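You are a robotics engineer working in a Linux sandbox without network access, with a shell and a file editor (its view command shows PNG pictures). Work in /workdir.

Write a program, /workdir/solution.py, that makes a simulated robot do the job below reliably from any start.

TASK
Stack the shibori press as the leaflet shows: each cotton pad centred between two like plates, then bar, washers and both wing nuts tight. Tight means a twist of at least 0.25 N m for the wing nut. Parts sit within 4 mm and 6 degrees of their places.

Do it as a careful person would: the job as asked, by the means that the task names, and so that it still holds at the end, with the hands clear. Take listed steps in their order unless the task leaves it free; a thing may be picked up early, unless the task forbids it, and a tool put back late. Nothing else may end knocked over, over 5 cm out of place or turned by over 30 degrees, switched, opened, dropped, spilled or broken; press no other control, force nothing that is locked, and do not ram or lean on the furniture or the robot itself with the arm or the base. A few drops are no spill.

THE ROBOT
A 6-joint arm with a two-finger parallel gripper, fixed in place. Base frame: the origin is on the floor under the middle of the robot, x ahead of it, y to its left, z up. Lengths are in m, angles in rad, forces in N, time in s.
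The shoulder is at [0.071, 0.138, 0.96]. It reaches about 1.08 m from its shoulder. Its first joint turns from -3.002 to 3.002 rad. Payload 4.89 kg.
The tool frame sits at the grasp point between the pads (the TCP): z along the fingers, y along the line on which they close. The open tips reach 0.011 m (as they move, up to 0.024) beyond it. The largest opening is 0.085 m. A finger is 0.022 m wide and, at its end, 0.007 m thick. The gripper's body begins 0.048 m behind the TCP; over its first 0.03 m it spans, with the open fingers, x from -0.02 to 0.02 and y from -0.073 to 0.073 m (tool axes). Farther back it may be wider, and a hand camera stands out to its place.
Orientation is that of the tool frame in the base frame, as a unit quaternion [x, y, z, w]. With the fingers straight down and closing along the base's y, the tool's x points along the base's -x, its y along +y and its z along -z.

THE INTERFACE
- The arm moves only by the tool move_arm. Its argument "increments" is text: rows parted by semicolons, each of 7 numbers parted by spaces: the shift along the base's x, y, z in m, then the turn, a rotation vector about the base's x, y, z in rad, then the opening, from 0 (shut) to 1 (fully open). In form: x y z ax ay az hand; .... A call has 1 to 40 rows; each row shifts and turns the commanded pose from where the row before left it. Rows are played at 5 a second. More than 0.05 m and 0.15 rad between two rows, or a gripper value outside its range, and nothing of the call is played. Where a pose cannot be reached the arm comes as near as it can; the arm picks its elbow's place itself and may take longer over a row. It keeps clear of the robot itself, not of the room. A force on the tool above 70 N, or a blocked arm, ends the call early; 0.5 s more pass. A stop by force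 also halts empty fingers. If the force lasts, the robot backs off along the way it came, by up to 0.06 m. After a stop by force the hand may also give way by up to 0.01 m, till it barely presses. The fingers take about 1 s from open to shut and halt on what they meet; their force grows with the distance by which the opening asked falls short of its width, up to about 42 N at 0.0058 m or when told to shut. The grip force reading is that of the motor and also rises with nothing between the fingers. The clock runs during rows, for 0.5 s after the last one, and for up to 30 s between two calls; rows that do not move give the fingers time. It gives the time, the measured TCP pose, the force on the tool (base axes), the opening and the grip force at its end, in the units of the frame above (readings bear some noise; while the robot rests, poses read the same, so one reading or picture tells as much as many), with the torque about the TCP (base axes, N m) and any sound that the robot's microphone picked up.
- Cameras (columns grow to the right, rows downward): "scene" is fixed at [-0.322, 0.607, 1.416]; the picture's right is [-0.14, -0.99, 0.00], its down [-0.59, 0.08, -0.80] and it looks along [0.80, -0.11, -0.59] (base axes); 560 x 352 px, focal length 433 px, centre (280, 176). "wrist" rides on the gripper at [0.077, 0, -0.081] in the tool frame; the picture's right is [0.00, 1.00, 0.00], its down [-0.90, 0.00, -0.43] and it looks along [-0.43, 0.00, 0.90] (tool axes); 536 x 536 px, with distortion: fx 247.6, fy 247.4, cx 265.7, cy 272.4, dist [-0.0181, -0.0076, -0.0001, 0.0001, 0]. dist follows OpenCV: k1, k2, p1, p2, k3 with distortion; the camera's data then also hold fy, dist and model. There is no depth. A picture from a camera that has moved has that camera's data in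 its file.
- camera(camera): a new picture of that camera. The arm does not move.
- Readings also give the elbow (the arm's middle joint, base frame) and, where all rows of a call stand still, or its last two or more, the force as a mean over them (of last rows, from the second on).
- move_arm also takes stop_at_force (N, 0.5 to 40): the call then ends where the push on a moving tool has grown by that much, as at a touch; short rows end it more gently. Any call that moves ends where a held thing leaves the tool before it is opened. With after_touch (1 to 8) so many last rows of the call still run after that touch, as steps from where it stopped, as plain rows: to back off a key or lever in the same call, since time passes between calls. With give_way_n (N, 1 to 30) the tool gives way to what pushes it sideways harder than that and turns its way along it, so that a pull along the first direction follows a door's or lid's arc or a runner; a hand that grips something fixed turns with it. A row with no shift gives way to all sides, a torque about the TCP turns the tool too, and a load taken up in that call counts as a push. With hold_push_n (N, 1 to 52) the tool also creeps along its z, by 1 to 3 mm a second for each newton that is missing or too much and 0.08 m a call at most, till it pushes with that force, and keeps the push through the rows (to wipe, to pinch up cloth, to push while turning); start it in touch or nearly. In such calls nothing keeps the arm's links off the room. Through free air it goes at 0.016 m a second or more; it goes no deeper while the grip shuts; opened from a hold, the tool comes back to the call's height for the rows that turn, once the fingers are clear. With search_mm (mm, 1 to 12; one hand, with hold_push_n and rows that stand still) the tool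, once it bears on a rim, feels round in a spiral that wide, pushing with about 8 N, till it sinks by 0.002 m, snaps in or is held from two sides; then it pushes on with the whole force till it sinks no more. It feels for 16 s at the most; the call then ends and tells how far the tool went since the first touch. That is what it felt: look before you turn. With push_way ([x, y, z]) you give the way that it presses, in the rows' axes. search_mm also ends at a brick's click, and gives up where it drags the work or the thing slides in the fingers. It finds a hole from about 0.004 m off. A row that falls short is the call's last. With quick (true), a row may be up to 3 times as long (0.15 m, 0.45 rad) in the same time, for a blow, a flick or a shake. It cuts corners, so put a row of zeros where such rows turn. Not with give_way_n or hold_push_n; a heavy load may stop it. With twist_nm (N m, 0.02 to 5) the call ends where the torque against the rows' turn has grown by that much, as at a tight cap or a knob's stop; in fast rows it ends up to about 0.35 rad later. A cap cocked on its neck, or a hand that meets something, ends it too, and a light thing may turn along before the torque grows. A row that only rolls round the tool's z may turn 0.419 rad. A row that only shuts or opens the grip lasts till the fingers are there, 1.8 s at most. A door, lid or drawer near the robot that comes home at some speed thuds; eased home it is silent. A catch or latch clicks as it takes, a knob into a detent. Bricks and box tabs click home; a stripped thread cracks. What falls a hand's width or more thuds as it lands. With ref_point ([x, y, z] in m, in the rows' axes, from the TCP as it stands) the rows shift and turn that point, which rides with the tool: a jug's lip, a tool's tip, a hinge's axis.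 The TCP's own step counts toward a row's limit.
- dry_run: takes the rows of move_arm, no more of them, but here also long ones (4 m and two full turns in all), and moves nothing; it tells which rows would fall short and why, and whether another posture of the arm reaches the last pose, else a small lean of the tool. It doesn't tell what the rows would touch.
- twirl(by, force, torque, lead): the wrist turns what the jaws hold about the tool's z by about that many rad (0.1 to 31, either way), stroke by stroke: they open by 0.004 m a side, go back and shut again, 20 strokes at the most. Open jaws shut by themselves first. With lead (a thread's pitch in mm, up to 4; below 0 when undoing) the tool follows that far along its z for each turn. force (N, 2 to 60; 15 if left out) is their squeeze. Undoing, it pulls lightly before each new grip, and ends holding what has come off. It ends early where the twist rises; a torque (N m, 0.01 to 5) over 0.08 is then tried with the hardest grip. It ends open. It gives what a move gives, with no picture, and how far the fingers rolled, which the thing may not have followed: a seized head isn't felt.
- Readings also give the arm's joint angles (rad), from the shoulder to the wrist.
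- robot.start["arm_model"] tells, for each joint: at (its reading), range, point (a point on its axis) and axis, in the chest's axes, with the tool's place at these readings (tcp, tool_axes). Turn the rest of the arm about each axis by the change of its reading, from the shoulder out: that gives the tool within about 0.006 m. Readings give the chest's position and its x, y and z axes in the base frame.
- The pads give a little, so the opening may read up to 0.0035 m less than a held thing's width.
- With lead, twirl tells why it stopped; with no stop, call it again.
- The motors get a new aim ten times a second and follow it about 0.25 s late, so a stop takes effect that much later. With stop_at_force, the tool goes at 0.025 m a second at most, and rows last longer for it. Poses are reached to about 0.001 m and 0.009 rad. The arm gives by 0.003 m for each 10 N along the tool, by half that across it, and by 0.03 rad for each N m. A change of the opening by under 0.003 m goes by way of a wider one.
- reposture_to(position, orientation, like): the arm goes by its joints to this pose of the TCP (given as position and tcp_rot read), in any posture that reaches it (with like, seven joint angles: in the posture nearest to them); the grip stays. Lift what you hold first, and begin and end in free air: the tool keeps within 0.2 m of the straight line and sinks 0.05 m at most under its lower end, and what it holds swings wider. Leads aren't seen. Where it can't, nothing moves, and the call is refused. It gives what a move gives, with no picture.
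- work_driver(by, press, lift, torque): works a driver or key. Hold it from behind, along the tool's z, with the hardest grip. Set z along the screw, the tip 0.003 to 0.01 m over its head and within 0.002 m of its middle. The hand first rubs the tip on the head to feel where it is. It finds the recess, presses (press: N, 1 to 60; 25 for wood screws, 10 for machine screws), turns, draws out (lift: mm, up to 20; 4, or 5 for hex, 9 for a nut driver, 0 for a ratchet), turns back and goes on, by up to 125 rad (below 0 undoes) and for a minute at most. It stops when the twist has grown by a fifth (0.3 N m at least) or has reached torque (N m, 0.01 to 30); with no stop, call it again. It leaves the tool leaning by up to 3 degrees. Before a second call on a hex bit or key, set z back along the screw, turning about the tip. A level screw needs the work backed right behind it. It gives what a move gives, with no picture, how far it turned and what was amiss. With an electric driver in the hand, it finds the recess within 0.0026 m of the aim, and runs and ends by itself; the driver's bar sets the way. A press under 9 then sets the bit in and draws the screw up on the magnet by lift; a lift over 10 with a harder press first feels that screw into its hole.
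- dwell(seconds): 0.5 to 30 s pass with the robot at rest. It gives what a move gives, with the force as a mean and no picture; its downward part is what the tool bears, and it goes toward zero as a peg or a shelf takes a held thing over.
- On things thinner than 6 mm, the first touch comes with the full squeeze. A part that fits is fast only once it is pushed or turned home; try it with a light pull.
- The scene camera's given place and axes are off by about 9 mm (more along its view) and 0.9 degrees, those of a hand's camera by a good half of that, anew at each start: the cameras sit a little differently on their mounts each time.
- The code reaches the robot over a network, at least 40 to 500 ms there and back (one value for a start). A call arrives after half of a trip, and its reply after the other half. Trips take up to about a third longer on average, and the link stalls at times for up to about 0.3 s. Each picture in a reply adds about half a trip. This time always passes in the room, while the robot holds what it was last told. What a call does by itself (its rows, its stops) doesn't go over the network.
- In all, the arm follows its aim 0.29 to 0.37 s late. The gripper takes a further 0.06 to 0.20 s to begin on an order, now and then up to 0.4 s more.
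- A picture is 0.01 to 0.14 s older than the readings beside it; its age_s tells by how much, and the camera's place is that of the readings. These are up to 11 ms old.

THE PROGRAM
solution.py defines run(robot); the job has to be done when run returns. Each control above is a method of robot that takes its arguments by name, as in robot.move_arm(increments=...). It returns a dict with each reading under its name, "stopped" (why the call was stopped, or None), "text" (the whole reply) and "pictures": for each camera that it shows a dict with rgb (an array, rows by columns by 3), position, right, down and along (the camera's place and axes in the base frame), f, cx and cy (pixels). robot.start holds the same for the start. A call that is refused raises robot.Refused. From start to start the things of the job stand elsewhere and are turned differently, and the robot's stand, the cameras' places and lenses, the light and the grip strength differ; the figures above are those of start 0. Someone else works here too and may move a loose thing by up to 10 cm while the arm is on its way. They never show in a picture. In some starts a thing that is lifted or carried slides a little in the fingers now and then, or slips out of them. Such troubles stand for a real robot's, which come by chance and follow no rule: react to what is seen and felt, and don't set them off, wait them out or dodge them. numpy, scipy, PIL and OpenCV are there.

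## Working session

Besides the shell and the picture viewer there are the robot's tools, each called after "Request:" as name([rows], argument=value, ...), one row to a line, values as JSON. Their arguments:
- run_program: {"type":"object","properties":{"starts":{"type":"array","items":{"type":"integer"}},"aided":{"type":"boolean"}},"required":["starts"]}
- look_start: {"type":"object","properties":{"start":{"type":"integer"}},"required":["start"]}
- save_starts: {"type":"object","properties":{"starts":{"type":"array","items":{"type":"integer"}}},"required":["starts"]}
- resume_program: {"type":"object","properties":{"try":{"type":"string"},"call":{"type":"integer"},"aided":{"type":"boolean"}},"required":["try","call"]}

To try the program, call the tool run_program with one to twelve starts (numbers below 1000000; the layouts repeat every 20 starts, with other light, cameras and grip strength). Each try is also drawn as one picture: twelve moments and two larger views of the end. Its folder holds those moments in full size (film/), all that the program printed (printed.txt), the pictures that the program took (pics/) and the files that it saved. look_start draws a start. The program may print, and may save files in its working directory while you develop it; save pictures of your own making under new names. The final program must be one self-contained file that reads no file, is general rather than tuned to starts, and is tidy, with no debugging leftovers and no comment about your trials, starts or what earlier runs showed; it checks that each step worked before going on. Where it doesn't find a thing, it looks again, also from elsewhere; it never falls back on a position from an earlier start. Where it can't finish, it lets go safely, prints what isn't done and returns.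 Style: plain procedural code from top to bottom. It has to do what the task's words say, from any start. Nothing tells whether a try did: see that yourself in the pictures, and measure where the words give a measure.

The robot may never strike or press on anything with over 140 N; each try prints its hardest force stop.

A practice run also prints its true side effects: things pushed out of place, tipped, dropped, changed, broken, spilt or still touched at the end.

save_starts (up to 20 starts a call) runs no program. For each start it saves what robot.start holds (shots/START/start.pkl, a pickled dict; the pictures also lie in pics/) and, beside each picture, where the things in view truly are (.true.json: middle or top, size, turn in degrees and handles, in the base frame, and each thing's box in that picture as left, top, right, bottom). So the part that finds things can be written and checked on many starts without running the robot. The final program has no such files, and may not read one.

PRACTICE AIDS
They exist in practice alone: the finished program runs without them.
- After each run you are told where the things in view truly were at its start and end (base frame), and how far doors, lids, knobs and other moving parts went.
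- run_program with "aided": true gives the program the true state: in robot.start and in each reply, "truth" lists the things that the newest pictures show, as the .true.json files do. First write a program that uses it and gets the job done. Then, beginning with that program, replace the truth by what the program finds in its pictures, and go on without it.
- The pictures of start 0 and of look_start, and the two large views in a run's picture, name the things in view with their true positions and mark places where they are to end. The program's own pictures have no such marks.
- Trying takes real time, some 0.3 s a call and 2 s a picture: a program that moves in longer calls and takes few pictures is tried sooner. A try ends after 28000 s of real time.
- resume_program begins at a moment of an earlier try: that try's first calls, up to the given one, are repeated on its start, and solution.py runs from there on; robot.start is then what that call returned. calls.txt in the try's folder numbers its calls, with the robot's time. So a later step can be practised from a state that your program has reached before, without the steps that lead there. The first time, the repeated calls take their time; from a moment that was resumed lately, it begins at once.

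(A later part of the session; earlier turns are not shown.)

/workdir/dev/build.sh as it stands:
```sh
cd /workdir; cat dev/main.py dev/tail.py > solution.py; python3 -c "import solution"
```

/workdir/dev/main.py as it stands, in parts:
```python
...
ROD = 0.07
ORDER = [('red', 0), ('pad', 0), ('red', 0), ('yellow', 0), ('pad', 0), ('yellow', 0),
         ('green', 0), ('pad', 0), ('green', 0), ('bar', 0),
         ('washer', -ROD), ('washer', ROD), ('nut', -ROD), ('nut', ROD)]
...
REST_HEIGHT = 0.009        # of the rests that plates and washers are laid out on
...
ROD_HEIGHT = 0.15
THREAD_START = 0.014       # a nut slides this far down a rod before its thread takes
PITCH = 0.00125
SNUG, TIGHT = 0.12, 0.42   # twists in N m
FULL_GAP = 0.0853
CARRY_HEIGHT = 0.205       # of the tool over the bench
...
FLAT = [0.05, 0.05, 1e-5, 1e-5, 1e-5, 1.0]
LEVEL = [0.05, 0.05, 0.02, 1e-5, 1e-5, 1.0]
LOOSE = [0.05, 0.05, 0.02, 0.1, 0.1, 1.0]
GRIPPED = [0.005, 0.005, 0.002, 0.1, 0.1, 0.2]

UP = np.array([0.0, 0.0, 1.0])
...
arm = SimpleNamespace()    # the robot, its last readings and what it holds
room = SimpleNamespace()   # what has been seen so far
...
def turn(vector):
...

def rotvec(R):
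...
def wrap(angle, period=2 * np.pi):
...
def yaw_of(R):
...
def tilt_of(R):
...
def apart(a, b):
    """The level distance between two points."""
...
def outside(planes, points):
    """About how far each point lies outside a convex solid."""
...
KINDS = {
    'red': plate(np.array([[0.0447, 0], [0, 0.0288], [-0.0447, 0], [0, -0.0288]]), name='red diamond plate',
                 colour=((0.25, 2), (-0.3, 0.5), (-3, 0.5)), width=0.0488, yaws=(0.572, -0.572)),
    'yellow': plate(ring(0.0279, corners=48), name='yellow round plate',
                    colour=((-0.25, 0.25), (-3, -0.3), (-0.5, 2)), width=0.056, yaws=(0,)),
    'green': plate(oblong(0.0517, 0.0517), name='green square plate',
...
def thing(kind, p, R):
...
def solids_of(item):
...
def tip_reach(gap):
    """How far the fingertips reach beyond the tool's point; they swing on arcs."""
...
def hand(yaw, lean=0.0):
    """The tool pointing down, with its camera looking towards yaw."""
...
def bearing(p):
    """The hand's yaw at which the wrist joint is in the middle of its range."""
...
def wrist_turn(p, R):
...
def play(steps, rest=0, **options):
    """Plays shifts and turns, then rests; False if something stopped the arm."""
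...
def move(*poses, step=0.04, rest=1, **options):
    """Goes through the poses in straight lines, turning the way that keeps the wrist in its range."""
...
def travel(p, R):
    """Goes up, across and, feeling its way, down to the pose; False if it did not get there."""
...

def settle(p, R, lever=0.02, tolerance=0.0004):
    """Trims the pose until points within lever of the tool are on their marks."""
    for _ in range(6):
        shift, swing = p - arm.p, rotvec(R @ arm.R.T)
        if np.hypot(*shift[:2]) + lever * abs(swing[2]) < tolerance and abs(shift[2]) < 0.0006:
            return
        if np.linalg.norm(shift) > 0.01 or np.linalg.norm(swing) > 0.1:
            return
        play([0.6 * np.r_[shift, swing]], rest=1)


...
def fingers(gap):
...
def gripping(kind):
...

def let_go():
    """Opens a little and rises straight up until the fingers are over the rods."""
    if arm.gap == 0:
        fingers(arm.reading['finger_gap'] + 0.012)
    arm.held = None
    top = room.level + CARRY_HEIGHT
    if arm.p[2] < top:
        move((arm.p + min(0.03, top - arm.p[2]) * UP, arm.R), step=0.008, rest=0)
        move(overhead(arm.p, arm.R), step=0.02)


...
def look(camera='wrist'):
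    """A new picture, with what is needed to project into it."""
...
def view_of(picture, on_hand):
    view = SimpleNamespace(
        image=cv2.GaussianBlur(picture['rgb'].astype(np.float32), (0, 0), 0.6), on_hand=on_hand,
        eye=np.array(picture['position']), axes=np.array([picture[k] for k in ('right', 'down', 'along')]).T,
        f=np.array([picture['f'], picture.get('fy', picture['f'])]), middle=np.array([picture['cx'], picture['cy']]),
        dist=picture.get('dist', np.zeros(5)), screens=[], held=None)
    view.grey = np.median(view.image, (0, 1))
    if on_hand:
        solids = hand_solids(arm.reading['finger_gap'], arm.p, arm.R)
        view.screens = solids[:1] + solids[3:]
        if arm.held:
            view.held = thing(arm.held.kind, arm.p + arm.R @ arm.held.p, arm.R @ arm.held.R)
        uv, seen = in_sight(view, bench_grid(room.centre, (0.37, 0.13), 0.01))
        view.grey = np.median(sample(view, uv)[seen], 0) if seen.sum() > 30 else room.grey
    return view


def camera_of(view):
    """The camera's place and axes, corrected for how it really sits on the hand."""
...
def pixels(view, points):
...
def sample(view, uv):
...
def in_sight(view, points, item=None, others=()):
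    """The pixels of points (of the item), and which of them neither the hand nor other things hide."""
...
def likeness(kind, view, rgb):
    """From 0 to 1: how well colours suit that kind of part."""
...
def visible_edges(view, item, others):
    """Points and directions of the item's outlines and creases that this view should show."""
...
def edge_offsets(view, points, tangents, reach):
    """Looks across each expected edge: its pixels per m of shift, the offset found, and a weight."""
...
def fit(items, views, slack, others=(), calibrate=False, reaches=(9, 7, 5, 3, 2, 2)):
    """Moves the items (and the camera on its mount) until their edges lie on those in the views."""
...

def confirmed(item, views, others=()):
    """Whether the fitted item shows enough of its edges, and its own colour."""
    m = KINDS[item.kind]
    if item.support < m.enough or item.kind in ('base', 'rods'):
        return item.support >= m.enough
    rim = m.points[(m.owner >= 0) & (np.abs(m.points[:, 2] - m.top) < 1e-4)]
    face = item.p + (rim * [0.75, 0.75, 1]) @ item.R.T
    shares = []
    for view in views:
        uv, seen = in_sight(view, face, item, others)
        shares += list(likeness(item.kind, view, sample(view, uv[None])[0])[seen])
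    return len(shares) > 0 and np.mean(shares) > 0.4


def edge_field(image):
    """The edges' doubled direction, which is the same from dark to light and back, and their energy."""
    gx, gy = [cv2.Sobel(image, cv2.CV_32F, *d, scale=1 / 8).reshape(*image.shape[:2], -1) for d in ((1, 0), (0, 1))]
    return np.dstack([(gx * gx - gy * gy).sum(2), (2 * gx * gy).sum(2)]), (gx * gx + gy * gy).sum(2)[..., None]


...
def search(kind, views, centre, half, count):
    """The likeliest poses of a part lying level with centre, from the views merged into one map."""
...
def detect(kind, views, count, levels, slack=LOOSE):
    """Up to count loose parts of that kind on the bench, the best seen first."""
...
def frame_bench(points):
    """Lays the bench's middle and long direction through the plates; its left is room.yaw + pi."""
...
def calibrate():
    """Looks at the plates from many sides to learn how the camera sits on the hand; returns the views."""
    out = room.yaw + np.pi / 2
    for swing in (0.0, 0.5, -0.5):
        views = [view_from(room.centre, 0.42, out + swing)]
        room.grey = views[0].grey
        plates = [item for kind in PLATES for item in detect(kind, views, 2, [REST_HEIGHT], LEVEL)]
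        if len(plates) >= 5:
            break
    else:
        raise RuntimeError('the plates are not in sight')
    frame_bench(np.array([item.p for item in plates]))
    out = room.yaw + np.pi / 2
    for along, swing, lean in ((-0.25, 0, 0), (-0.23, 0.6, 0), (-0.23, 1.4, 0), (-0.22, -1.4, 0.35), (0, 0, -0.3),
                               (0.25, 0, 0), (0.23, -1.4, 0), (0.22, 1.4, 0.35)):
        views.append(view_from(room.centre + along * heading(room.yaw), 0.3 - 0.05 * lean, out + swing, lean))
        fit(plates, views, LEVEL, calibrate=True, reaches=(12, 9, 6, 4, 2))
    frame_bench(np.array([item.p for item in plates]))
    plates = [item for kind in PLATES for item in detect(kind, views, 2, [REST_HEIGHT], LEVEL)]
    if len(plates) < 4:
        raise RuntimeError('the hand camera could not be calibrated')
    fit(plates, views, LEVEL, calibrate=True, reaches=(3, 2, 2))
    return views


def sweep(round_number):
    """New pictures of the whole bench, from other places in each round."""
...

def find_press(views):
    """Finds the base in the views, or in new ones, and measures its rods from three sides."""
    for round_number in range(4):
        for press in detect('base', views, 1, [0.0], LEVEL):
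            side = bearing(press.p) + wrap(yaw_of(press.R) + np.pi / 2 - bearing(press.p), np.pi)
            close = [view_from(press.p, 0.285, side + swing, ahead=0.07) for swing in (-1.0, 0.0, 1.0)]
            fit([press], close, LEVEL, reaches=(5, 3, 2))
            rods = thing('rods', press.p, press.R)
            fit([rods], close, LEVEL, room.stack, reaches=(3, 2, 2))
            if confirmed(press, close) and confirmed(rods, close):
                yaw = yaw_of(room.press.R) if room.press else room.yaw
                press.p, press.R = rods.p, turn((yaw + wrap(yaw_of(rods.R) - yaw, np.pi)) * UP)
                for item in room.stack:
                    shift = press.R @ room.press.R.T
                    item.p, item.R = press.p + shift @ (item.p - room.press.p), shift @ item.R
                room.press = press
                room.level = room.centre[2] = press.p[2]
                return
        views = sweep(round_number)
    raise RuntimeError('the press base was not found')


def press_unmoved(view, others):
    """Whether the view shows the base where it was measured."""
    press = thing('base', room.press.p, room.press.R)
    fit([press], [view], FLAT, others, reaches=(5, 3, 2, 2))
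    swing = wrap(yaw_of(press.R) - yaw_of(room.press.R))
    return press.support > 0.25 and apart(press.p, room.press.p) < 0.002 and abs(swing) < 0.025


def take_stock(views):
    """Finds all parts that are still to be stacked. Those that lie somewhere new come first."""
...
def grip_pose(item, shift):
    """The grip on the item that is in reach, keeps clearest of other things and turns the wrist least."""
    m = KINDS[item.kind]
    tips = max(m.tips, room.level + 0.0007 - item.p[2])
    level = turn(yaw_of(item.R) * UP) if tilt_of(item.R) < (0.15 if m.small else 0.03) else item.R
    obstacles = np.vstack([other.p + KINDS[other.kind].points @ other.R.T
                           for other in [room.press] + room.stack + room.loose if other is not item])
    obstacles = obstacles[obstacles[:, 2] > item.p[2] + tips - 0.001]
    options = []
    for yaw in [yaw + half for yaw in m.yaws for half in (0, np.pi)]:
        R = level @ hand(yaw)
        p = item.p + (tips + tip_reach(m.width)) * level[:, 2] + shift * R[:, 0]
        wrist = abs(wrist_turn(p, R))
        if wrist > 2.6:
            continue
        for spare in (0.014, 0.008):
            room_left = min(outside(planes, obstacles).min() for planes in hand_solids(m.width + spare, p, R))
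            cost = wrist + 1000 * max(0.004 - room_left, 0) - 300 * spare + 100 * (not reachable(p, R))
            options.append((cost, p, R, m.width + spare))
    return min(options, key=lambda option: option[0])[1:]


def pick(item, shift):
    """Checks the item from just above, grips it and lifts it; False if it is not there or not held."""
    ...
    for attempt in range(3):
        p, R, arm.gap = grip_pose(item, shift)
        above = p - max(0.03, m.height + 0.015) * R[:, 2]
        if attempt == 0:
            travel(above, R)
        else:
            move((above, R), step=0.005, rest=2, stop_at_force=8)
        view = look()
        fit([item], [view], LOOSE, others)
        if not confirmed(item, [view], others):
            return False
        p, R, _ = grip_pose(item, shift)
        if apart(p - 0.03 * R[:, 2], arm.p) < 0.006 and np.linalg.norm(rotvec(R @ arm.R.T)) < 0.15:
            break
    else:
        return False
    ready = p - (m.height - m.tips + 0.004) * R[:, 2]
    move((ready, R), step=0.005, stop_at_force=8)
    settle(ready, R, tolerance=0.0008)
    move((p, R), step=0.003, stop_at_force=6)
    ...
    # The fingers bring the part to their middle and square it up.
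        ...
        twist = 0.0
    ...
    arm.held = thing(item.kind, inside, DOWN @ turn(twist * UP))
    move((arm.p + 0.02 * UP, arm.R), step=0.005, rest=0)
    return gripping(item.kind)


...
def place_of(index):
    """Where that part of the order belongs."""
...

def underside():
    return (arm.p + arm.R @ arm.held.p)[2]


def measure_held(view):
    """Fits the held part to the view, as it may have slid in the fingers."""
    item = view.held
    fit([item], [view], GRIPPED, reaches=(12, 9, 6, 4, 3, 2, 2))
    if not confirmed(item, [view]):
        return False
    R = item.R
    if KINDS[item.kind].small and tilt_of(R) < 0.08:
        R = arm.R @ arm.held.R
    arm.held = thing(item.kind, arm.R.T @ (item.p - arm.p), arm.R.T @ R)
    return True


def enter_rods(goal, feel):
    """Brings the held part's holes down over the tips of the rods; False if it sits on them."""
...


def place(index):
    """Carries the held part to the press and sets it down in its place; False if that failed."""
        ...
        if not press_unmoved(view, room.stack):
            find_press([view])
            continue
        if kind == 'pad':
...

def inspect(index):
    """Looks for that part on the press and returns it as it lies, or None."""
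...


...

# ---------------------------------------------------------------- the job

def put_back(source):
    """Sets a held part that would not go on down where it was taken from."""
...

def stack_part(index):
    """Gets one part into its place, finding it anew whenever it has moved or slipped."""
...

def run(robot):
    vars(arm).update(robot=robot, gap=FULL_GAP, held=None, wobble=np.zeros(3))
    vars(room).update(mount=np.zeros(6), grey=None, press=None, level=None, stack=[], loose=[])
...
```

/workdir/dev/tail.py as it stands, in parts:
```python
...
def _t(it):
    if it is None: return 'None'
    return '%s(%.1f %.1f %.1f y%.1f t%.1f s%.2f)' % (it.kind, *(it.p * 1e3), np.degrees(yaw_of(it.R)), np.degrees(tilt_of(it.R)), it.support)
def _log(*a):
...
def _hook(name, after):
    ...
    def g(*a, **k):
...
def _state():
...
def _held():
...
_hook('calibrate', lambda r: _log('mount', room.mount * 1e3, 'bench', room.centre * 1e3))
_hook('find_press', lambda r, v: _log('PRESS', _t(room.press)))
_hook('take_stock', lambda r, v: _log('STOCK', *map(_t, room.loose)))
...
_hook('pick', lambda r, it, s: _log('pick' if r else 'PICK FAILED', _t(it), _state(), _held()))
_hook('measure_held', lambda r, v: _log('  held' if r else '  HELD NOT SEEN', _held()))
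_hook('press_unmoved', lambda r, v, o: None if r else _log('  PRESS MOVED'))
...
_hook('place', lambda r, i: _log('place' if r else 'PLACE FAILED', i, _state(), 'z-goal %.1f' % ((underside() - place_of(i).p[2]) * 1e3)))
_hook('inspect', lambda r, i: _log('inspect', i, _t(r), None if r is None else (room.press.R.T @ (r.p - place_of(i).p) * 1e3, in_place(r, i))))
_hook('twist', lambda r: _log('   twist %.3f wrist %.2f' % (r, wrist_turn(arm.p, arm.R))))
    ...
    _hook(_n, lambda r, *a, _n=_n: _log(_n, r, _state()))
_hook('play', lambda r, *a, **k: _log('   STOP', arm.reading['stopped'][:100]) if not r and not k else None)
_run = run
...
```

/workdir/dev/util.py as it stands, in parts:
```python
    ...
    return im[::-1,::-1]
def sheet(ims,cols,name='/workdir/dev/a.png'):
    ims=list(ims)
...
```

```bash
cd /workdir; cp dev/main.py dev/main_v1.py; python3 - <<'EOF'
import re
s=open('dev/main.py').read()
def rep(a,b,n=1):
    global s
    assert s.count(a)>=1,a
    assert n!=1 or s.count(a)==1,(s.count(a),a)
    s=s.replace(a,b)
def between(a,b,new):
    global s
    i=s.index(a); j=s.index(b,i)
    s=s[:i]+new+s[j:]

rep("SNUG, TIGHT = 0.12, 0.42   # twists in N m\n","SNUG, TIGHT = 0.2, 0.4     # twists in N m\nCOMPLIANCE = 0.00015       # of the arm, sideways, in m per N\n")
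rep("GRIPPED = [0.005, 0.005, 0.002, 0.1, 0.1, 0.2]\n","GRIPPED = [0.005, 0.005, 0.002, 0.1, 0.1, 0.2]\n")
rep('''def settle(p, R, lever=0.02, tolerance=0.0004):
    """Trims the pose until points within lever of the tool are on their marks."""
    for _ in range(6):''','''def settle(p, R, lever=0.02, tolerance=0.0005):
    """Trims the pose until points within lever of the tool are on their marks."""
    for _ in range(5):''')
rep("abs(shift[2]) < 0.0006:","abs(shift[2]) < 0.0008:")

# held pose helper
rep('''def let_go():''','''def held_part():
    return thing(arm.held.kind, arm.p + arm.R @ arm.held.p, arm.R @ arm.held.R)


def let_go():''')
rep("view.held = thing(arm.held.kind, arm.p + arm.R @ arm.held.p, arm.R @ arm.held.R)","view.held = held_part()")
between("def underside():","def measure_held","")
s=s.replace("underside()","held_part().p[2]")

between("def confirmed(","def edge_field",'''def measure(item, view, heights, others):
    """The item fitted to the view: lying level at one of the heights, unless another pose suits it clearly better."""
    free = thing(item.kind, item.p, item.R)
    fit([free], [view], LOOSE, others)
    eye, _ = camera_of(view)
    best = free
    for height in heights:
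        start = min(item, free, key=lambda guess: abs(guess.p[2] - height))
        if abs(start.p[2] - height) < 0.008:
            p = eye + (start.p - eye) * (height - eye[2]) / (start.p[2] - eye[2])
            flat = thing(item.kind, p, turn(yaw_of(start.R) * UP))
            fit([flat], [view], FLAT, others)
            if flat.support > best.support * (0.8 if best is free else 1):
                best = flat
    return best


def on_a_rod(item):
    """Whether a rod would pass through the item where it has no hole."""
    for x in (-ROD, ROD) if room.press and item.kind != 'base' else ():
        rod = room.press.p + room.press.R @ [x, 0, 0]
        point = np.r_[rod[:2], item.p[2] + KINDS[item.kind].top / 2]
        holes = [item.p + item.R @ [hole, 0, 0] for hole, _ in KINDS[item.kind].holes]
        inside = any(outside(planes, point[None])[0] < 0 for planes in solids_of(item))
        if inside and point[2] < rod[2] + ROD_HEIGHT and all(apart(hole, rod) > 0.005 for hole in holes):
            return True
    return False


def confirmed(item, views, others=()):
    """Whether the fitted item shows enough of its edges and its own colour, and could lie there."""
    m = KINDS[item.kind]
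    if item.support < m.enough or item.kind in ('base', 'rods'):
        return item.support >= m.enough
    rim = m.points[(m.owner >= 0) & (np.abs(m.points[:, 2] - m.top) < 1e-4)]
    face = item.p + (rim * [0.75, 0.75, 1]) @ item.R.T
    shares = []
    for view in views:
        uv, seen = in_sight(view, face, item, others)
        shares += list(likeness(item.kind, view, sample(view, uv[None])[0])[seen])
    return len(shares) > 0 and np.mean(shares) > 0.4 and not on_a_rod(item)


''')
rep('''    fit(plates, views, LEVEL, calibrate=True, reaches=(3, 2, 2))
    return views''','''    fit(plates, views, LEVEL, calibrate=True, reaches=(3, 2, 2))
    frame_bench(np.array([item.p for item in plates]))
    return views''')
rep("for press in detect('base', views, 1, [0.0], LEVEL):","for press in detect('base', views, 1, [0.0], FLAT):")
rep("fit([press], close, LEVEL, reaches=(5, 3, 2))","fit([press], close, FLAT, reaches=(5, 3, 2))")
rep("fit([rods], close, LEVEL, room.stack, reaches=(3, 2, 2))","fit([rods], close, FLAT, room.stack, reaches=(3, 2, 2))")
rep("                room.level = room.centre[2] = press.p[2]\n","")

rep('''        wrist = abs(wrist_turn(p, R))
        if wrist > 2.6:
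            continue
''','''        wrist = abs(wrist_turn(p, R))
        if wrist > 2.6:
            continue
        if apart(p, arm.p) < 0.03:
            wrist += 2 * np.linalg.norm(rotvec(R @ arm.R.T))
''')
rep("for other in [room.press] + room.stack + room.loose if other is not item])","for other in [room.press] + room.stack + room.loose])")
rep('''        fit([item], [view], LOOSE, others)
        if not confirmed(item, [view], others):
            return False
        p, R, _ = grip_pose(item, shift)''','''        item = measure(item, view, [room.level, room.level + REST_HEIGHT, place_of(len(room.stack)).p[2]], others)
        if not confirmed(item, [view], others):
            return False
        p, R, _ = grip_pose(item, shift)''')

between("def measure_held","def enter_rods",'''def measure_held(view):
    """Fits the held part to the view, as it may have slid or tipped in the fingers."""
    item, before = view.held, view.held.R
    fit([item], [view], GRIPPED, reaches=(12, 9, 6, 4, 3, 2, 2))
    view.held = square = thing(item.kind, item.p, turn(yaw_of(item.R @ before.T) * UP) @ before)
    fit([square], [view], GRIPPED[:3] + LEVEL[3:], reaches=(6, 4, 3, 2, 2))
    view.held = item = square if square.support > 0.85 * item.support else item
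    if item.support < KINDS[item.kind].enough:
        return False
    arm.held = thing(item.kind, arm.R.T @ (item.p - arm.p), arm.R.T @ item.R)
    return True


''')
rep("held_part().p[2] > seat + 0.001:","held_part().p[2] > seat + 0.002:")

between("def inspect(index):","# ---------------------------------------------------------------- the job",'''def inspect(goal):
    """Looks from two sides for a part at or near its goal on the press; returns it as it lies, or None."""
    others = [room.press] + [item for item in room.stack if item is not goal]
    reach = 0.03 if KINDS[goal.kind].small else 0.14
    yaw = bearing(goal.p) + wrap(yaw_of(room.press.R) - bearing(goal.p), np.pi)
    arm.gap = FULL_GAP
    for R in (hand(yaw), hand(yaw - np.copysign(1.0, yaw - bearing(goal.p)))):
        travel(np.r_[goal.p[:2], room.level + CARRY_HEIGHT] - 0.02 * R[:, 0], R)
        view = look()
        guesses = [goal] + search(goal.kind, [view], goal.p, (reach, reach), 2)
        found = [measure(guess, view, [goal.p[2]], others) for guess in guesses]
        found = [item for item in found if item.p[2] > goal.p[2] - 0.005 and confirmed(item, [view], others)]
        if found:
            return max(found, key=lambda item: item.support + 0.2 * in_place(item, goal))
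    return None


def in_place(item, goal):
    swing = 0 if KINDS[item.kind].small else wrap(yaw_of(item.R) - yaw_of(goal.R), np.pi)
    return apart(item.p, goal.p) < 0.0025 and abs(item.p[2] - goal.p[2]) < 0.0035 and abs(swing) < 0.05


# ---------------------------------------------------------------- the wing nuts

def twist():
    """The twist that the nut returns, as a mean of a few readings."""
    readings = []
    for _ in range(3):
        play([], rest=1)
        readings.append(arm.reading['moment'][2])
    return np.mean(readings)


def yielding():
    """A shift that takes off some of the sideways force on the hand."""
    return 0.35 * COMPLIANCE * np.array(arm.reading['contact_force']) * [1, 1, 0]


def roll(angle, shift, **options):
    count = int(np.ceil(abs(angle) / 0.3))
    return play([np.r_[shift, 0, 0, angle] / count] * count, **options)


def regrip():
    """Lets go of the wings, goes back by half a turn and takes hold of them again."""
    shift = yielding()
    fingers(KINDS['nut'].width + 0.012)
    roll(np.pi, shift, rest=1)
    fingers(0)


def screw(nut, seat, floor):
    """Turns the gripped nut down, briskly to its seat and gently on to the floor; True if it gets tight."""
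    lead, brisk = PITCH / (2 * np.pi), True
    for _ in range(120):
        if arm.reading['moment'][2] > TIGHT and twist() > TIGHT:
            return True
        if nut.p[2] < floor + 0.3 * lead:
            break
        if wrist_turn(arm.p, arm.R) < -1.2:
            regrip()
        if not gripping('nut'):
            break
        before, free = wrist_turn(arm.p, arm.R), (nut.p[2] - seat) / lead
        if brisk and free > 0.3:
            angle = min(free, before + np.pi / 2)
            brisk = roll(-angle, yielding() - angle * lead * UP, twist_nm=SNUG)
        else:
            angle = np.clip(TIGHT + 0.04 - arm.reading['moment'][2], 0.06, 0.3)
            roll(-angle, yielding() - angle * lead * UP)
        turned = before - wrist_turn(arm.p, arm.R)
        nut.p, nut.R = nut.p - turned * lead * UP, turn(-turned * UP) @ nut.R
    return False


def grip_nut(nut):
    """Checks a nut that sits on its rod and takes hold of its wing tips."""
    m, seen = KINDS['nut'], inspect(nut)
    if not seen or apart(seen.p, nut.p) > 0.0025:
        find_press(sweep(0))
        return False
    nut.R = turn(yaw_of(seen.R) * UP)
    middle = bearing(nut.p) + 0.5
    R = hand(middle + wrap(yaw_of(nut.R) + np.pi / 2 - middle, np.pi))
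    p = nut.p + (m.tips + tip_reach(m.width)) * UP
    arm.gap = m.width + 0.014
    if not travel(p + 0.018 * UP, R):
        return False
    move((p, R), step=0.003, stop_at_force=6)
    settle(p, R, tolerance=0.0006)
    fingers(0)
    return gripping('nut')


def tighten_both():
    """Tightens the nuts in turn, so that the bar stays level, until each is found tight after the other."""
    tight = 0
    for visit in range(16):
        index = len(ORDER) - 2 + visit % 2
        nut, seat = room.stack[index], place_of(index).p[2]
        tight = tight + 1 if grip_nut(nut) and screw(nut, seat, min(nut.p[2], seat) - PITCH) else 0
        let_go()
        if tight == 3:
            return
    raise RuntimeError('the wing nuts could not be tightened')


''')
between("def stack_part(index):","def run(robot):",'''def fetch(item, index):
    """Picks the item up and puts it on the press; returns where it should be now."""
    # Low on the rods, a pad is held off its middle so that the camera stays clear of them.
    if pick(item, 0.02 if index == 1 else 0.0):
        source = arm.p - 0.02 * UP, arm.R
        if not place(index):
            if gripping(item.kind):
                put_back(source)
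        elif item.kind == 'nut':
            seat = place_of(index).p
            nut = thing('nut', np.r_[seat[:2], room.level + ROD_HEIGHT - THREAD_START], held_part().R)
            screw(nut, seat[2], seat[2])
            return nut
    return place_of(index)


def stack_part(index):
    """Gets one part into its place, finding it anew whenever it has moved or slipped."""
    kind, goal = ORDER[index][0], place_of(index)
    for attempt in range(8):
        item = next((item for item in room.loose if item.kind == kind), None)
        if item:
            room.loose = [other for other in room.loose if other is not item]
            goal = fetch(item, index)
            let_go()
        item = inspect(goal)
        if item and in_place(item, goal):
            room.stack.append(thing(kind, goal.p, item.R) if kind == 'nut' else item)
            return
        if item:
            room.loose.insert(0, item)
        else:
            take_stock(sweep(attempt))
    raise RuntimeError('the %s could not be put in its place' % KINDS[kind].name)


''')
rep(", wobble=np.zeros(3))",")")
open('dev/main.py','w').write(s)

t=open('dev/tail.py').read()
i=t.index("_hook('inspect'"); j=t.index("_hook('play'")
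t=t[:i]+'''_hook('inspect', lambda r, g: _log('inspect', len(room.stack), _t(r), None if r is None else (room.press.R.T @ (r.p - g.p) * 1e3, bool(in_place(r, g)))))
_hook('twist', lambda r: _log('   twist %.3f wrist %.2f' % (r, wrist_turn(arm.p, arm.R))))
_hook('roll', lambda r, a, *b, **k: _log('   roll %.2f w%.2f' % (a, wrist_turn(arm.p, arm.R)), _state()) if a < 0 else None)
_hook('screw', lambda r, n, *a: _log('screw', r, _t(n), _state()))
for _n in ('grip_nut', 'put_back', 'regrip'):
    _hook(_n, lambda r, *a, _n=_n: _log(_n, r, _state()))
'''+t[j:]
t=t.replace("underside()","held_part().p[2]")
t=t.replace("_hook('measure_held', lambda r, v: _log('  held' if r else '  HELD NOT SEEN', _held()))","_hook('measure_held', lambda r, v: _log('  held' if r else '  HELD NOT SEEN', _held(), 's%.2f' % v.held.support))")
open('dev/tail.py','w').write(t)
EOF
sh dev/build.sh; grep -n "thing(" dev/main.py | head -40
```

```text
177:def thing(kind, p, R):
322:    return thing(arm.held.kind, arm.p + arm.R @ arm.held.p, arm.R @ arm.held.R)
491:    free = thing(item.kind, item.p, item.R)
499:            flat = thing(item.kind, p, turn(yaw_of(start.R) * UP))
578:        found.append(thing(kind, grid[at] - m.top * UP, turn(yaw * UP)))
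694:            rods = thing('rods', press.p, press.R)
710:    press = thing('base', room.press.p, room.press.R)
791:    arm.held = thing(item.kind, inside, DOWN @ turn(twist * UP))
802:    return thing(kind, room.press.p + room.press.R @ [along, 0, height], room.press.R)
819:    view.held = square = thing(item.kind, item.p, turn(yaw_of(item.R @ before.T) * UP) @ before)
824:    arm.held = thing(item.kind, arm.R.T @ (item.p - arm.p), arm.R.T @ item.R)
997:            nut = thing('nut', np.r_[seat[:2], room.level + ROD_HEIGHT - THREAD_START], held_part().R)
1014:            room.stack.append(thing(kind, goal.p, item.R) if kind == 'nut' else item)
```

```bash
cd /workdir; python3 - <<'EOF'
s=open('dev/main.py').read()
def rep(a,b):
    global s
    assert s.count(a)==1,(s.count(a),a)
    s=s.replace(a,b)
rep('''def find_press(views):
    """Finds the base in the views, or in new ones, and measures its rods from three sides."""''','''def find_press(views, riders):
    """Finds the base in the views, or in new ones, and measures its rods from three sides; the riders move with it."""''')
rep("fit([rods], close, FLAT, room.stack, reaches=(3, 2, 2))","fit([rods], close, FLAT, reaches=(3, 2, 2))")
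rep("                for item in room.stack:\n                    shift","                for item in riders:\n                    shift")
rep("def press_unmoved(view, others):","def press_unmoved(view, riders):")
rep("fit([press], [view], FLAT, others, reaches=(5, 3, 2, 2))","fit([press], [view], FLAT, riders, reaches=(5, 3, 2, 2))")
rep("            find_press([view])\n","            find_press([view], room.stack)\n")
rep("        find_press(views)\n","        find_press(views, [])\n")
rep('''    if not seen or apart(seen.p, nut.p) > 0.0025:
        find_press(sweep(0))
        return False
''','''    if not seen or apart(seen.p, nut.p) > 0.003:
        return False
''')
i=s.index("    others = [room.press] + [item for item in room.stack if item is not goal]"); j=s.index("        guesses = [goal] + search(")
s=s[:i]+'''    below = [item for item in room.stack if item is not goal]
    reach = 0.03 if KINDS[goal.kind].small else 0.14
    arm.gap = FULL_GAP
    for swing in (0.0, 1.0, -0.6):
        wrist = wrap(yaw_of(room.press.R) - bearing(goal.p), np.pi)
        R = hand(bearing(goal.p) + wrist - swing * np.sign(wrist))
        travel(np.r_[goal.p[:2], room.level + CARRY_HEIGHT] - 0.02 * R[:, 0], R)
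        view = look()
        if swing == 0 and not press_unmoved(view, below + [goal]):
            find_press([view], below + [goal])
            continue
        others = [room.press] + below
'''+s[j:]
rep('"""Looks from two sides for a part','"""Looks from several sides for a part')
rep("move((arm.p + 0.02 * UP, arm.R), step=0.005, rest=0)\n    return gripping(item.kind)","return move((arm.p + 0.02 * UP, arm.R), step=0.005, rest=0, stop_at_force=10) and gripping(item.kind)")
open('dev/main.py','w').write(s)
t=open('dev/tail.py').read()
t=t.replace("_hook('find_press', lambda r, v:","_hook('find_press', lambda r, v, o:")
open('dev/tail.py','w').write(t)
EOF
sh dev/build.sh
cat > dev/off.py <<'EOF'
import sys,pickle,re,numpy as np,cv2
sys.path.insert(0,'/workdir/dev')
import main as M
from main import *
np.set_printoptions(suppress=True,linewidth=220,precision=1)
def load(run):
    d=pickle.load(open(f'/workdir/runs/{run}/log.pkl','rb'))
    for v in d['views']: v.image=v.image.astype(np.float32)
    vars(room).update(d['room']); vars(arm).update(d['arm'])
    return d['views'],open(f'/workdir/runs/{run}/printed.txt').read().split('\n')
def T(it):
    if it is None: return 'None'
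    return '%s(%.1f %.1f %.1f y%.1f t%.1f s%.2f)' % (it.kind, *(it.p * 1e3), np.degrees(yaw_of(it.R)), np.degrees(tilt_of(it.R)), it.support)
def draw(view,items=(),others=(),z=2,box=None,at=None):
    im=cv2.resize(np.clip(view.image,0,255).astype(np.uint8),None,fx=z,fy=z,interpolation=cv2.INTER_CUBIC)
    allu=[]
    for it in items:
        P,Tn=visible_edges(view,it,others)
        if len(P)==0: continue
        G,o,w=edge_offsets(view,P,Tn,2)
        for u,oo,ww in zip(pixels(view,P),o,w):
            u=(u+0.5)*z-0.5; allu.append(u)
            cv2.circle(im,(int(u[0]*16),int(u[1]*16)),14,(0,255,255) if ww>0.3 and abs(oo)<0.7 else (255,0,255),-1,cv2.LINE_AA,4)
    if at is not None: allu=[(pixels(view,np.array(at))+0.5)*z]
    if box and allu:
        c=(np.min(allu,0)+np.max(allu,0))/2
        im=cv2.getRectSubPix(im,box,tuple(float(x) for x in np.round(c)+0.5))
    elif box: im=np.zeros((box[1],box[0],3),np.uint8)
    return im[::-1,::-1]
def sheet(ims,cols,name='/workdir/dev/a.png'):
    ims=list(ims)
    while len(ims)%cols: ims.append(np.zeros_like(ims[0]))
    cv2.imwrite(name,np.vstack([np.hstack(ims[i:i+cols]) for i in range(0,len(ims),cols)])[...,::-1])
EOF
cat > dev/t8.py <<'EOF'
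from off import *
import time
for run in ['012_start14','012_start3','012_start1','012_start0']:
    views,L=load(run); stack=list(room.stack); print(run,len(stack))
    room.level=room.press.p[2]=0.7485
    pic=None; seen=set()
    for l in L:
        m=re.search(r'pic (\d+)',l)
        if m: pic=int(m.group(1))
        if (' held ' in l or 'HELD' in l):
            v=views[pic]; key=(v.held.kind,'HELD' in l,int(float(l.split()[0])/150))
            if key in seen: continue
            seen.add(key)
            old=T(v.held); v.held.R=turn(yaw_of(v.held.R)*UP)
            r=measure_held(v); print('  held',pic,old,'->',T(v.held),r)
        m=re.search(r'inspect (\d+)',l)
        if m:
            i=int(m.group(1)); key=('i',i,int(float(l.split()[0])/300))
            if key in seen: continue
            seen.add(key); goal=place_of(i); room.stack=stack[:i]; others=[room.press]+room.stack; v=views[pic]; t=time.time()
            reach = 0.03 if KINDS[goal.kind].small else 0.14
            guesses = [goal] + search(goal.kind, [v], goal.p, (reach, reach), 2)
            found = [measure(g, v, [goal.p[2]], others) for g in guesses]
            print('inspect',i,pic,press_unmoved(v,room.stack+[goal]),['%s %s %d'%(T(f)[-16:],(f.p-goal.p)*1e3,confirmed(f,[v],others)) for f in found],'%.1f'%(time.time()-t))
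EOF
cd dev; python3 t8.py
```

```text
012_start14 12
  held 14 red(520.6 362.6 918.6 y-133.5 t1.1 s0.86) -> red(520.8 362.4 918.4 y-133.8 t0.0 s0.83) True
inspect 0 15 True ['33.8 t0.0 s0.94) [ 0.  -0.1  0. ] 1', '46.2 t0.0 s0.94) [ 0.  -0.1  0. ] 1', '61.3 t0.0 s0.16) [37.4 38.7 -0. ] 0'] 0.3
  held 17 pad(521.8 362.5 919.0 y47.0 t0.9 s0.68) -> pad(521.6 362.3 918.7 y46.9 t0.0 s0.65) True
inspect 1 18 True ['33.5 t0.0 s0.78) [-0.4 -1.1  0. ] 1', '46.5 t0.0 s0.78) [-0.4 -1.1  0. ] 1', '43.0 t0.0 s0.54) [-45.8 -49.6  -0. ] 0'] 0.3
  held 20 red(520.5 361.1 917.5 y46.7 t0.5 s0.85) -> red(520.5 361.2 917.4 y46.8 t0.0 s0.84) True
inspect 2 21 True ['33.1 t0.0 s0.83) [ 0.8 -0.8  0. ] 1', '46.9 t0.0 s0.83) [ 0.8 -0.8  0. ] 1', '46.8 t0.0 s0.28) [23.3 23.1  0. ] 0'] 0.4
  held 23 yellow(519.8 362.7 919.4 y47.4 t0.4 s0.84) -> yellow(519.9 362.7 919.3 y47.4 t0.0 s0.84) True
inspect 3 24 True ['33.2 t0.0 s0.86) [ 0.  -0.5 -0. ] 1', '46.8 t0.0 s0.86) [ 0.  -0.6 -0. ] 1', '46.8 t0.0 s0.32) [19.7 20.3 -0. ] 0'] 0.4
  held 26 pad(520.2 363.4 918.2 y46.7 t2.8 s0.62) -> pad(521.2 364.0 918.0 y46.7 t0.0 s0.58) True
  held 27 pad(521.4 363.7 919.8 y47.1 t2.6 s0.61) -> pad(521.3 363.3 919.4 y46.7 t0.0 s0.55) True
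inspect 4 28 True ['33.8 t0.0 s0.75) [-1.2 -1.3 -0. ] 1', '46.2 t0.0 s0.75) [-1.2 -1.3 -0. ] 1', '46.9 t0.0 s0.51) [-16.7 -40.5  -0. ] 0'] 0.3
inspect 5 31 True ['33.1 t0.0 s0.87) [ 0.5 -0.1 -0. ] 1', '46.9 t0.0 s0.87) [ 0.5 -0.1 -0. ] 1', '46.9 t0.0 s0.32) [20.5 21.3 -0. ] 0'] 0.4
  held 33 green(520.4 361.8 917.7 y47.0 t0.6 s0.86) -> green(520.5 361.7 917.4 y47.0 t0.0 s0.83) True
inspect 6 34 True ['33.5 t0.0 s0.83) [-0.1 -0.7 -0. ] 1', '46.5 t0.0 s0.83) [-0.1 -0.7 -0. ] 1', '46.7 t0.0 s0.35) [25.1 25.6  0. ] 0'] 0.4
  held 36 pad(519.7 362.2 918.1 y46.8 t0.9 s0.62) -> pad(519.6 362.1 917.7 y46.8 t0.0 s0.64) True
  held 38 pad(520.7 361.6 918.3 y47.2 t3.1 s0.61) -> pad(520.8 361.3 917.9 y46.8 t0.0 s0.62) True
inspect 7 39 True ['34.0 t0.0 s0.65) [-0.3  0.6 -0. ] 1', '46.0 t0.0 s0.65) [-0.3  0.6 -0. ] 1', '46.6 t1.7 s0.86) [-16.6 -40.6 -30.5] 0'] 0.4
inspect 8 42 True ['33.4 t0.0 s0.84) [-0.1 -0.1 -0. ] 1', '46.6 t0.0 s0.85) [-0.1 -0.1 -0. ] 1', '46.5 t0.0 s0.31) [22.1 23.4  0. ] 0'] 0.5
  held 51 bar(520.2 360.6 919.1 y46.4 t0.7 s0.80) -> bar(520.3 360.5 918.9 y46.4 t0.0 s0.79) True
inspect 9 52 True ['33.1 t0.0 s0.82) [-0.1  0.1 -0. ] 1', '46.9 t0.0 s0.82) [-0.1  0.1 -0. ] 1', '46.9 t0.0 s0.50) [-22.1 -23.4   0. ] 0'] 0.5
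  held 54 washer(567.1 413.5 918.3 y47.1 t6.0 s0.55) -> washer(567.5 413.9 918.5 y47.0 t0.0 s0.70) True
inspect 10 55 True ['33.6 t0.0 s0.83) [-0.6 -0.5 -0. ] 1', '44.5 t0.0 s0.83) [-0.6 -0.5 -0. ] 1', '48.1 t0.5 s0.23) [-32.    9.5  -5.3] 0'] 0.1
inspect 11 58 True ['33.1 t0.0 s0.92) [ 0.7  0.2 -0. ] 1', '48.7 t0.0 s0.92) [ 0.7  0.2 -0. ] 1', '41.2 t0.0 s0.19) [-29.3  10.6   0. ] 0'] 0.1
  held 60 nut(569.1 413.4 920.2 y26.1 t1.1 s0.65) -> nut(569.2 412.8 921.2 y27.1 t0.0 s0.65) True
inspect 12 61 True ['27.9 t0.0 s0.37) [-1.1 -0.8 -0. ] 1', '78.7 t3.6 s0.71) [-0.4 -0.  -6. ] 1', '44.2 t0.0 s0.27) [ -4.  -10.7  -0. ] 0'] 0.2
  held 70 nut(568.1 414.2 920.2 y27.6 t0.7 s0.63) -> nut(568.2 413.8 920.8 y28.2 t0.0 s0.63) True
inspect 12 71 True ['36.1 t0.0 s0.28) [-1.1 -0.6  0. ] 0', '25.4 t2.2 s0.62) [ 0.8 -0.3  8.2] 1', '65.6 t0.0 s0.12) [-21.8 -10.1   0. ] 0'] 0.2
  held 76 nut(568.2 412.8 921.3 y-154.0 t3.6 s0.63) -> nut(568.1 413.7 920.9 y-152.5 t0.0 s0.54) True
inspect 12 83 True ['30.0 t0.0 s0.23) [-1.  -0.7 -0. ] 0', '93.1 t0.0 s0.47) [3.3 4.3 0. ] 0', '42.8 t0.0 s0.27) [ -3.5 -11.3  -0. ] 0'] 0.2
  held 85 nut(570.2 414.4 919.7 y-152.6 t7.0 s0.59) -> nut(570.4 414.1 920.3 y-152.8 t7.3 s0.60) True
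  held 88 nut(568.1 413.6 920.6 y-153.2 t3.2 s0.62) -> nut(568.1 414.2 920.5 y-153.1 t0.0 s0.55) True
012_start3 4
  held 14 red(550.8 570.1 916.9 y-45.0 t0.4 s0.83) -> red(550.8 570.2 916.9 y-45.1 t0.0 s0.82) True
inspect 0 15 True ['45.2 t0.0 s0.87) [0.1 0.3 0. ] 1', '45.2 t0.0 s0.87) [0.1 0.3 0. ] 1', '45.4 t0.0 s0.11) [ 50.  -30.2   0. ] 0'] 0.3
  held 17 pad(548.4 570.7 914.6 y-45.1 t3.4 s0.75) -> pad(548.4 570.6 914.6 y-45.1 t3.4 s0.75) True
inspect 1 18 True ['45.2 t0.0 s0.51) [-0.1  0.1  0. ] 1', '45.2 t0.0 s0.51) [-0.1  0.1  0. ] 1', '45.3 t0.0 s0.45) [  9.5 -40.8  -0. ] 0'] 0.3
  held 20 red(551.5 569.5 915.0 y-44.9 t0.7 s0.84) -> red(551.5 569.5 914.9 y-44.7 t0.0 s0.81) True
inspect 2 21 True ['45.3 t0.0 s0.80) [ 0.3 -0.2  0. ] 1', '45.3 t0.0 s0.79) [ 0.3 -0.2  0. ] 1', '42.8 t0.0 s0.13) [ 32.4 -51.2   0. ] 0'] 0.3
inspect 2 24 True ['44.7 t0.0 s0.82) [0.3 0.4 0. ] 1', '44.7 t0.0 s0.82) [0.3 0.4 0. ] 1', '43.0 t0.6 s0.15) [ 32.3 -51.2  -3.9] 0'] 0.3
  held 26 yellow(549.1 571.4 914.8 y138.0 t0.2 s0.78) -> yellow(549.1 571.4 914.9 y137.9 t0.0 s0.78) True
inspect 3 27 True ['45.2 t0.0 s0.78) [ 1.  -0.6 -0. ] 1', '45.2 t0.0 s0.78) [ 1.  -0.6 -0. ] 1', '47.2 t3.1 s0.20) [ 28.1 -52.    9.7] 0'] 0.4
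  held 29 pad(548.6 571.3 916.5 y-45.1 t0.6 s0.68) -> pad(548.7 571.2 916.2 y-44.9 t0.0 s0.65) True
inspect 4 33 True ['45.6 t0.6 s0.54) [  0.7   0.7 -30.1] 1', '45.2 t1.1 s0.47) [ -7.8 109.7 -10. ] 0', '35.5 t1.5 s0.45) [76.8 24.8 -9.2] 0'] 0.3
  held 41 pad(549.2 571.6 917.5 y-45.2 t0.7 s0.64) -> pad(549.3 571.4 917.3 y-45.1 t0.0 s0.61) True
  held 53 pad(549.2 570.5 917.2 y-45.1 t0.7 s0.66) -> pad(549.4 570.4 916.8 y-44.7 t0.0 s0.65) True
inspect 4 57 True ['45.0 t0.6 s0.57) [  0.7   0.8 -28.9] 1', '44.9 t0.5 s0.48) [-10.7 111.1  -7.5] 0', '35.3 t1.3 s0.49) [77.1 24.1 -8.3] 0'] 0.3
  held 65 pad(549.9 571.8 917.2 y-44.8 t0.4 s0.65) -> pad(549.9 571.8 917.2 y-44.8 t0.0 s0.64) True
  held 78 pad(550.4 570.2 916.4 y-45.0 t0.6 s0.66) -> pad(550.5 570.1 916.1 y-44.7 t0.0 s0.64) True
inspect 4 81 True ['45.2 t1.0 s0.58) [  0.7   0.8 -28.6] 1', '44.9 t0.8 s0.46) [ -7.9 108.2  -7.8] 0', '35.1 t1.3 s0.48) [ 79.4  25.1 -14. ] 0'] 0.3
  held 101 pad(549.0 569.6 916.9 y-44.9 t0.6 s0.66) -> pad(549.0 569.5 916.7 y-44.7 t0.0 s0.66) True
  held 113 pad(549.0 569.2 915.4 y-45.4 t0.8 s0.64) -> pad(549.0 569.2 915.0 y-45.2 t0.0 s0.63) True
inspect 4 117 True ['45.3 t1.4 s0.51) [  0.8   0.8 -29.8] 1', '44.9 t1.1 s0.40) [ -8.  107.9  -7.5] 0', '34.8 t2.6 s0.50) [ 85.3  22.7 -19.4] 1'] 0.3
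  held 125 pad(548.3 572.0 912.6 y-45.1 t0.3 s0.66) -> pad(548.3 572.0 912.5 y-45.1 t0.0 s0.66) True
  held 138 pad(550.4 570.9 917.8 y-45.2 t0.3 s0.66) -> pad(550.5 570.8 917.6 y-45.1 t0.0 s0.65) True
inspect 4 141 True ['45.6 t1.1 s0.58) [  0.8   0.6 -29.9] 1', '44.8 t0.7 s0.41) [ -7.2 107.5  -7.6] 0', '35.0 t0.3 s0.53) [61.3 38.8 -7. ] 1'] 0.3
012_start1 2
  held 14 red(525.7 320.4 919.7 y-101.7 t0.6 s0.79) -> red(525.7 320.3 919.6 y-101.6 t0.0 s0.77) True
inspect 0 15 True ['01.9 t0.0 s0.92) [-0.7 -0.4  0. ] 1', '78.1 t0.0 s0.92) [-0.7 -0.4  0. ] 1', '69.7 t0.0 s0.18) [25.5 90.2  0. ] 0'] 0.3
  held 17 pad(524.0 320.8 921.1 y79.5 t3.9 s0.58) -> pad(523.9 320.8 921.4 y79.6 t4.1 s0.58) True
inspect 1 19 True ['02.1 t0.0 s0.68) [ 0.7 -1.5 -0. ] 1', '77.9 t0.0 s0.68) [ 0.7 -1.5 -0. ] 1', '11.7 t0.0 s0.62) [-13.1 -66.2   0. ] 0'] 0.3
  held 21 red(525.4 318.3 919.6 y-101.9 t0.6 s0.83) -> red(525.4 318.3 919.7 y-101.9 t0.0 s0.83) True
inspect 2 22 True ['01.7 t0.0 s0.88) [-0.1 -1.1  0. ] 1', '78.3 t0.0 s0.87) [-0.1 -1.1  0. ] 1', '87.3 t0.0 s0.17) [10.9 88.7 -0. ] 0'] 0.3
012_start0 1
  held 14 red(599.6 610.2 918.1 y-37.9 t0.6 s0.82) -> red(599.6 610.1 918.2 y-37.8 t0.0 s0.81) True
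inspect 0 15 True ['37.4 t0.0 s0.90) [0.2 1.1 0. ] 1', '37.4 t0.0 s0.90) [0.2 1.1 0. ] 1', '46.4 t0.0 s0.39) [ 7.6 92.  -0. ] 0'] 0.3
  held 17 pad(600.0 609.3 918.0 y-37.8 t0.2 s0.66) -> pad(600.0 609.3 917.9 y-37.8 t0.0 s0.66) True
inspect 1 21 True ['35.4 t0.0 s0.09) [ 6.8 -1.7 -0. ] 0', '52.3 t1.4 s0.66) [-53.5  41.7  -3.4] 0', '38.3 t3.5 s0.57) [  9.2 -28.7  19.8] 0'] 0.3
  held 30 pad(600.7 609.6 919.8 y-37.9 t0.3 s0.64) -> pad(600.5 609.7 920.0 y-37.8 t0.0 s0.64) True
inspect 1 34 True ['36.1 t0.0 s0.09) [ 5.4 -3.3 -0. ] 0', '52.2 t0.9 s0.65) [-53.4  41.6  -3.3] 0', '37.1 t0.0 s0.30) [  5.9 -51.   -0. ] 0'] 0.3
  held 45 pad(599.4 610.0 918.1 y-38.3 t0.3 s0.67) -> pad(599.2 610.1 918.3 y-38.3 t0.0 s0.66) True
inspect 1 60 True ['34.8 t0.0 s0.09) [ 5.7 -0.6  0. ] 0', '52.2 t1.5 s0.66) [-53.1  41.4  -2.9] 0', '37.8 t0.0 s0.45) [ 15.9 -39.1  -0. ] 0'] 0.3
  held 69 pad(600.1 608.2 919.4 y-38.1 t0.4 s0.70) -> pad(600.3 608.0 919.0 y-38.2 t0.0 s0.66) True
```

```bash
cd /workdir/dev; cat > t9.py <<'EOF'
from off import *
ims=[]
for run,pic,i in [('012_start3',18,1),('012_start1',19,1),('012_start14',39,7),('012_start3',17,-1),('012_start1',17,-1),('012_start14',26,-1)]:
    views,L=load(run); stack=list(room.stack); room.level=room.press.p[2]=0.7485; v=views[pic]
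    if i>0:
        room.stack=stack[:i]; o=[room.press]+room.stack; g=place_of(i); it=measure(g,v,[g.p[2]],o)
        ims.append(draw(v,[it],o,z=2,box=(460,420)))
    else:
        ims.append(draw(v,[v.held],(),z=1.3,box=(460,420)))
sheet(ims,3)
EOF
python3 t9.py
```

```text
(no output)
```

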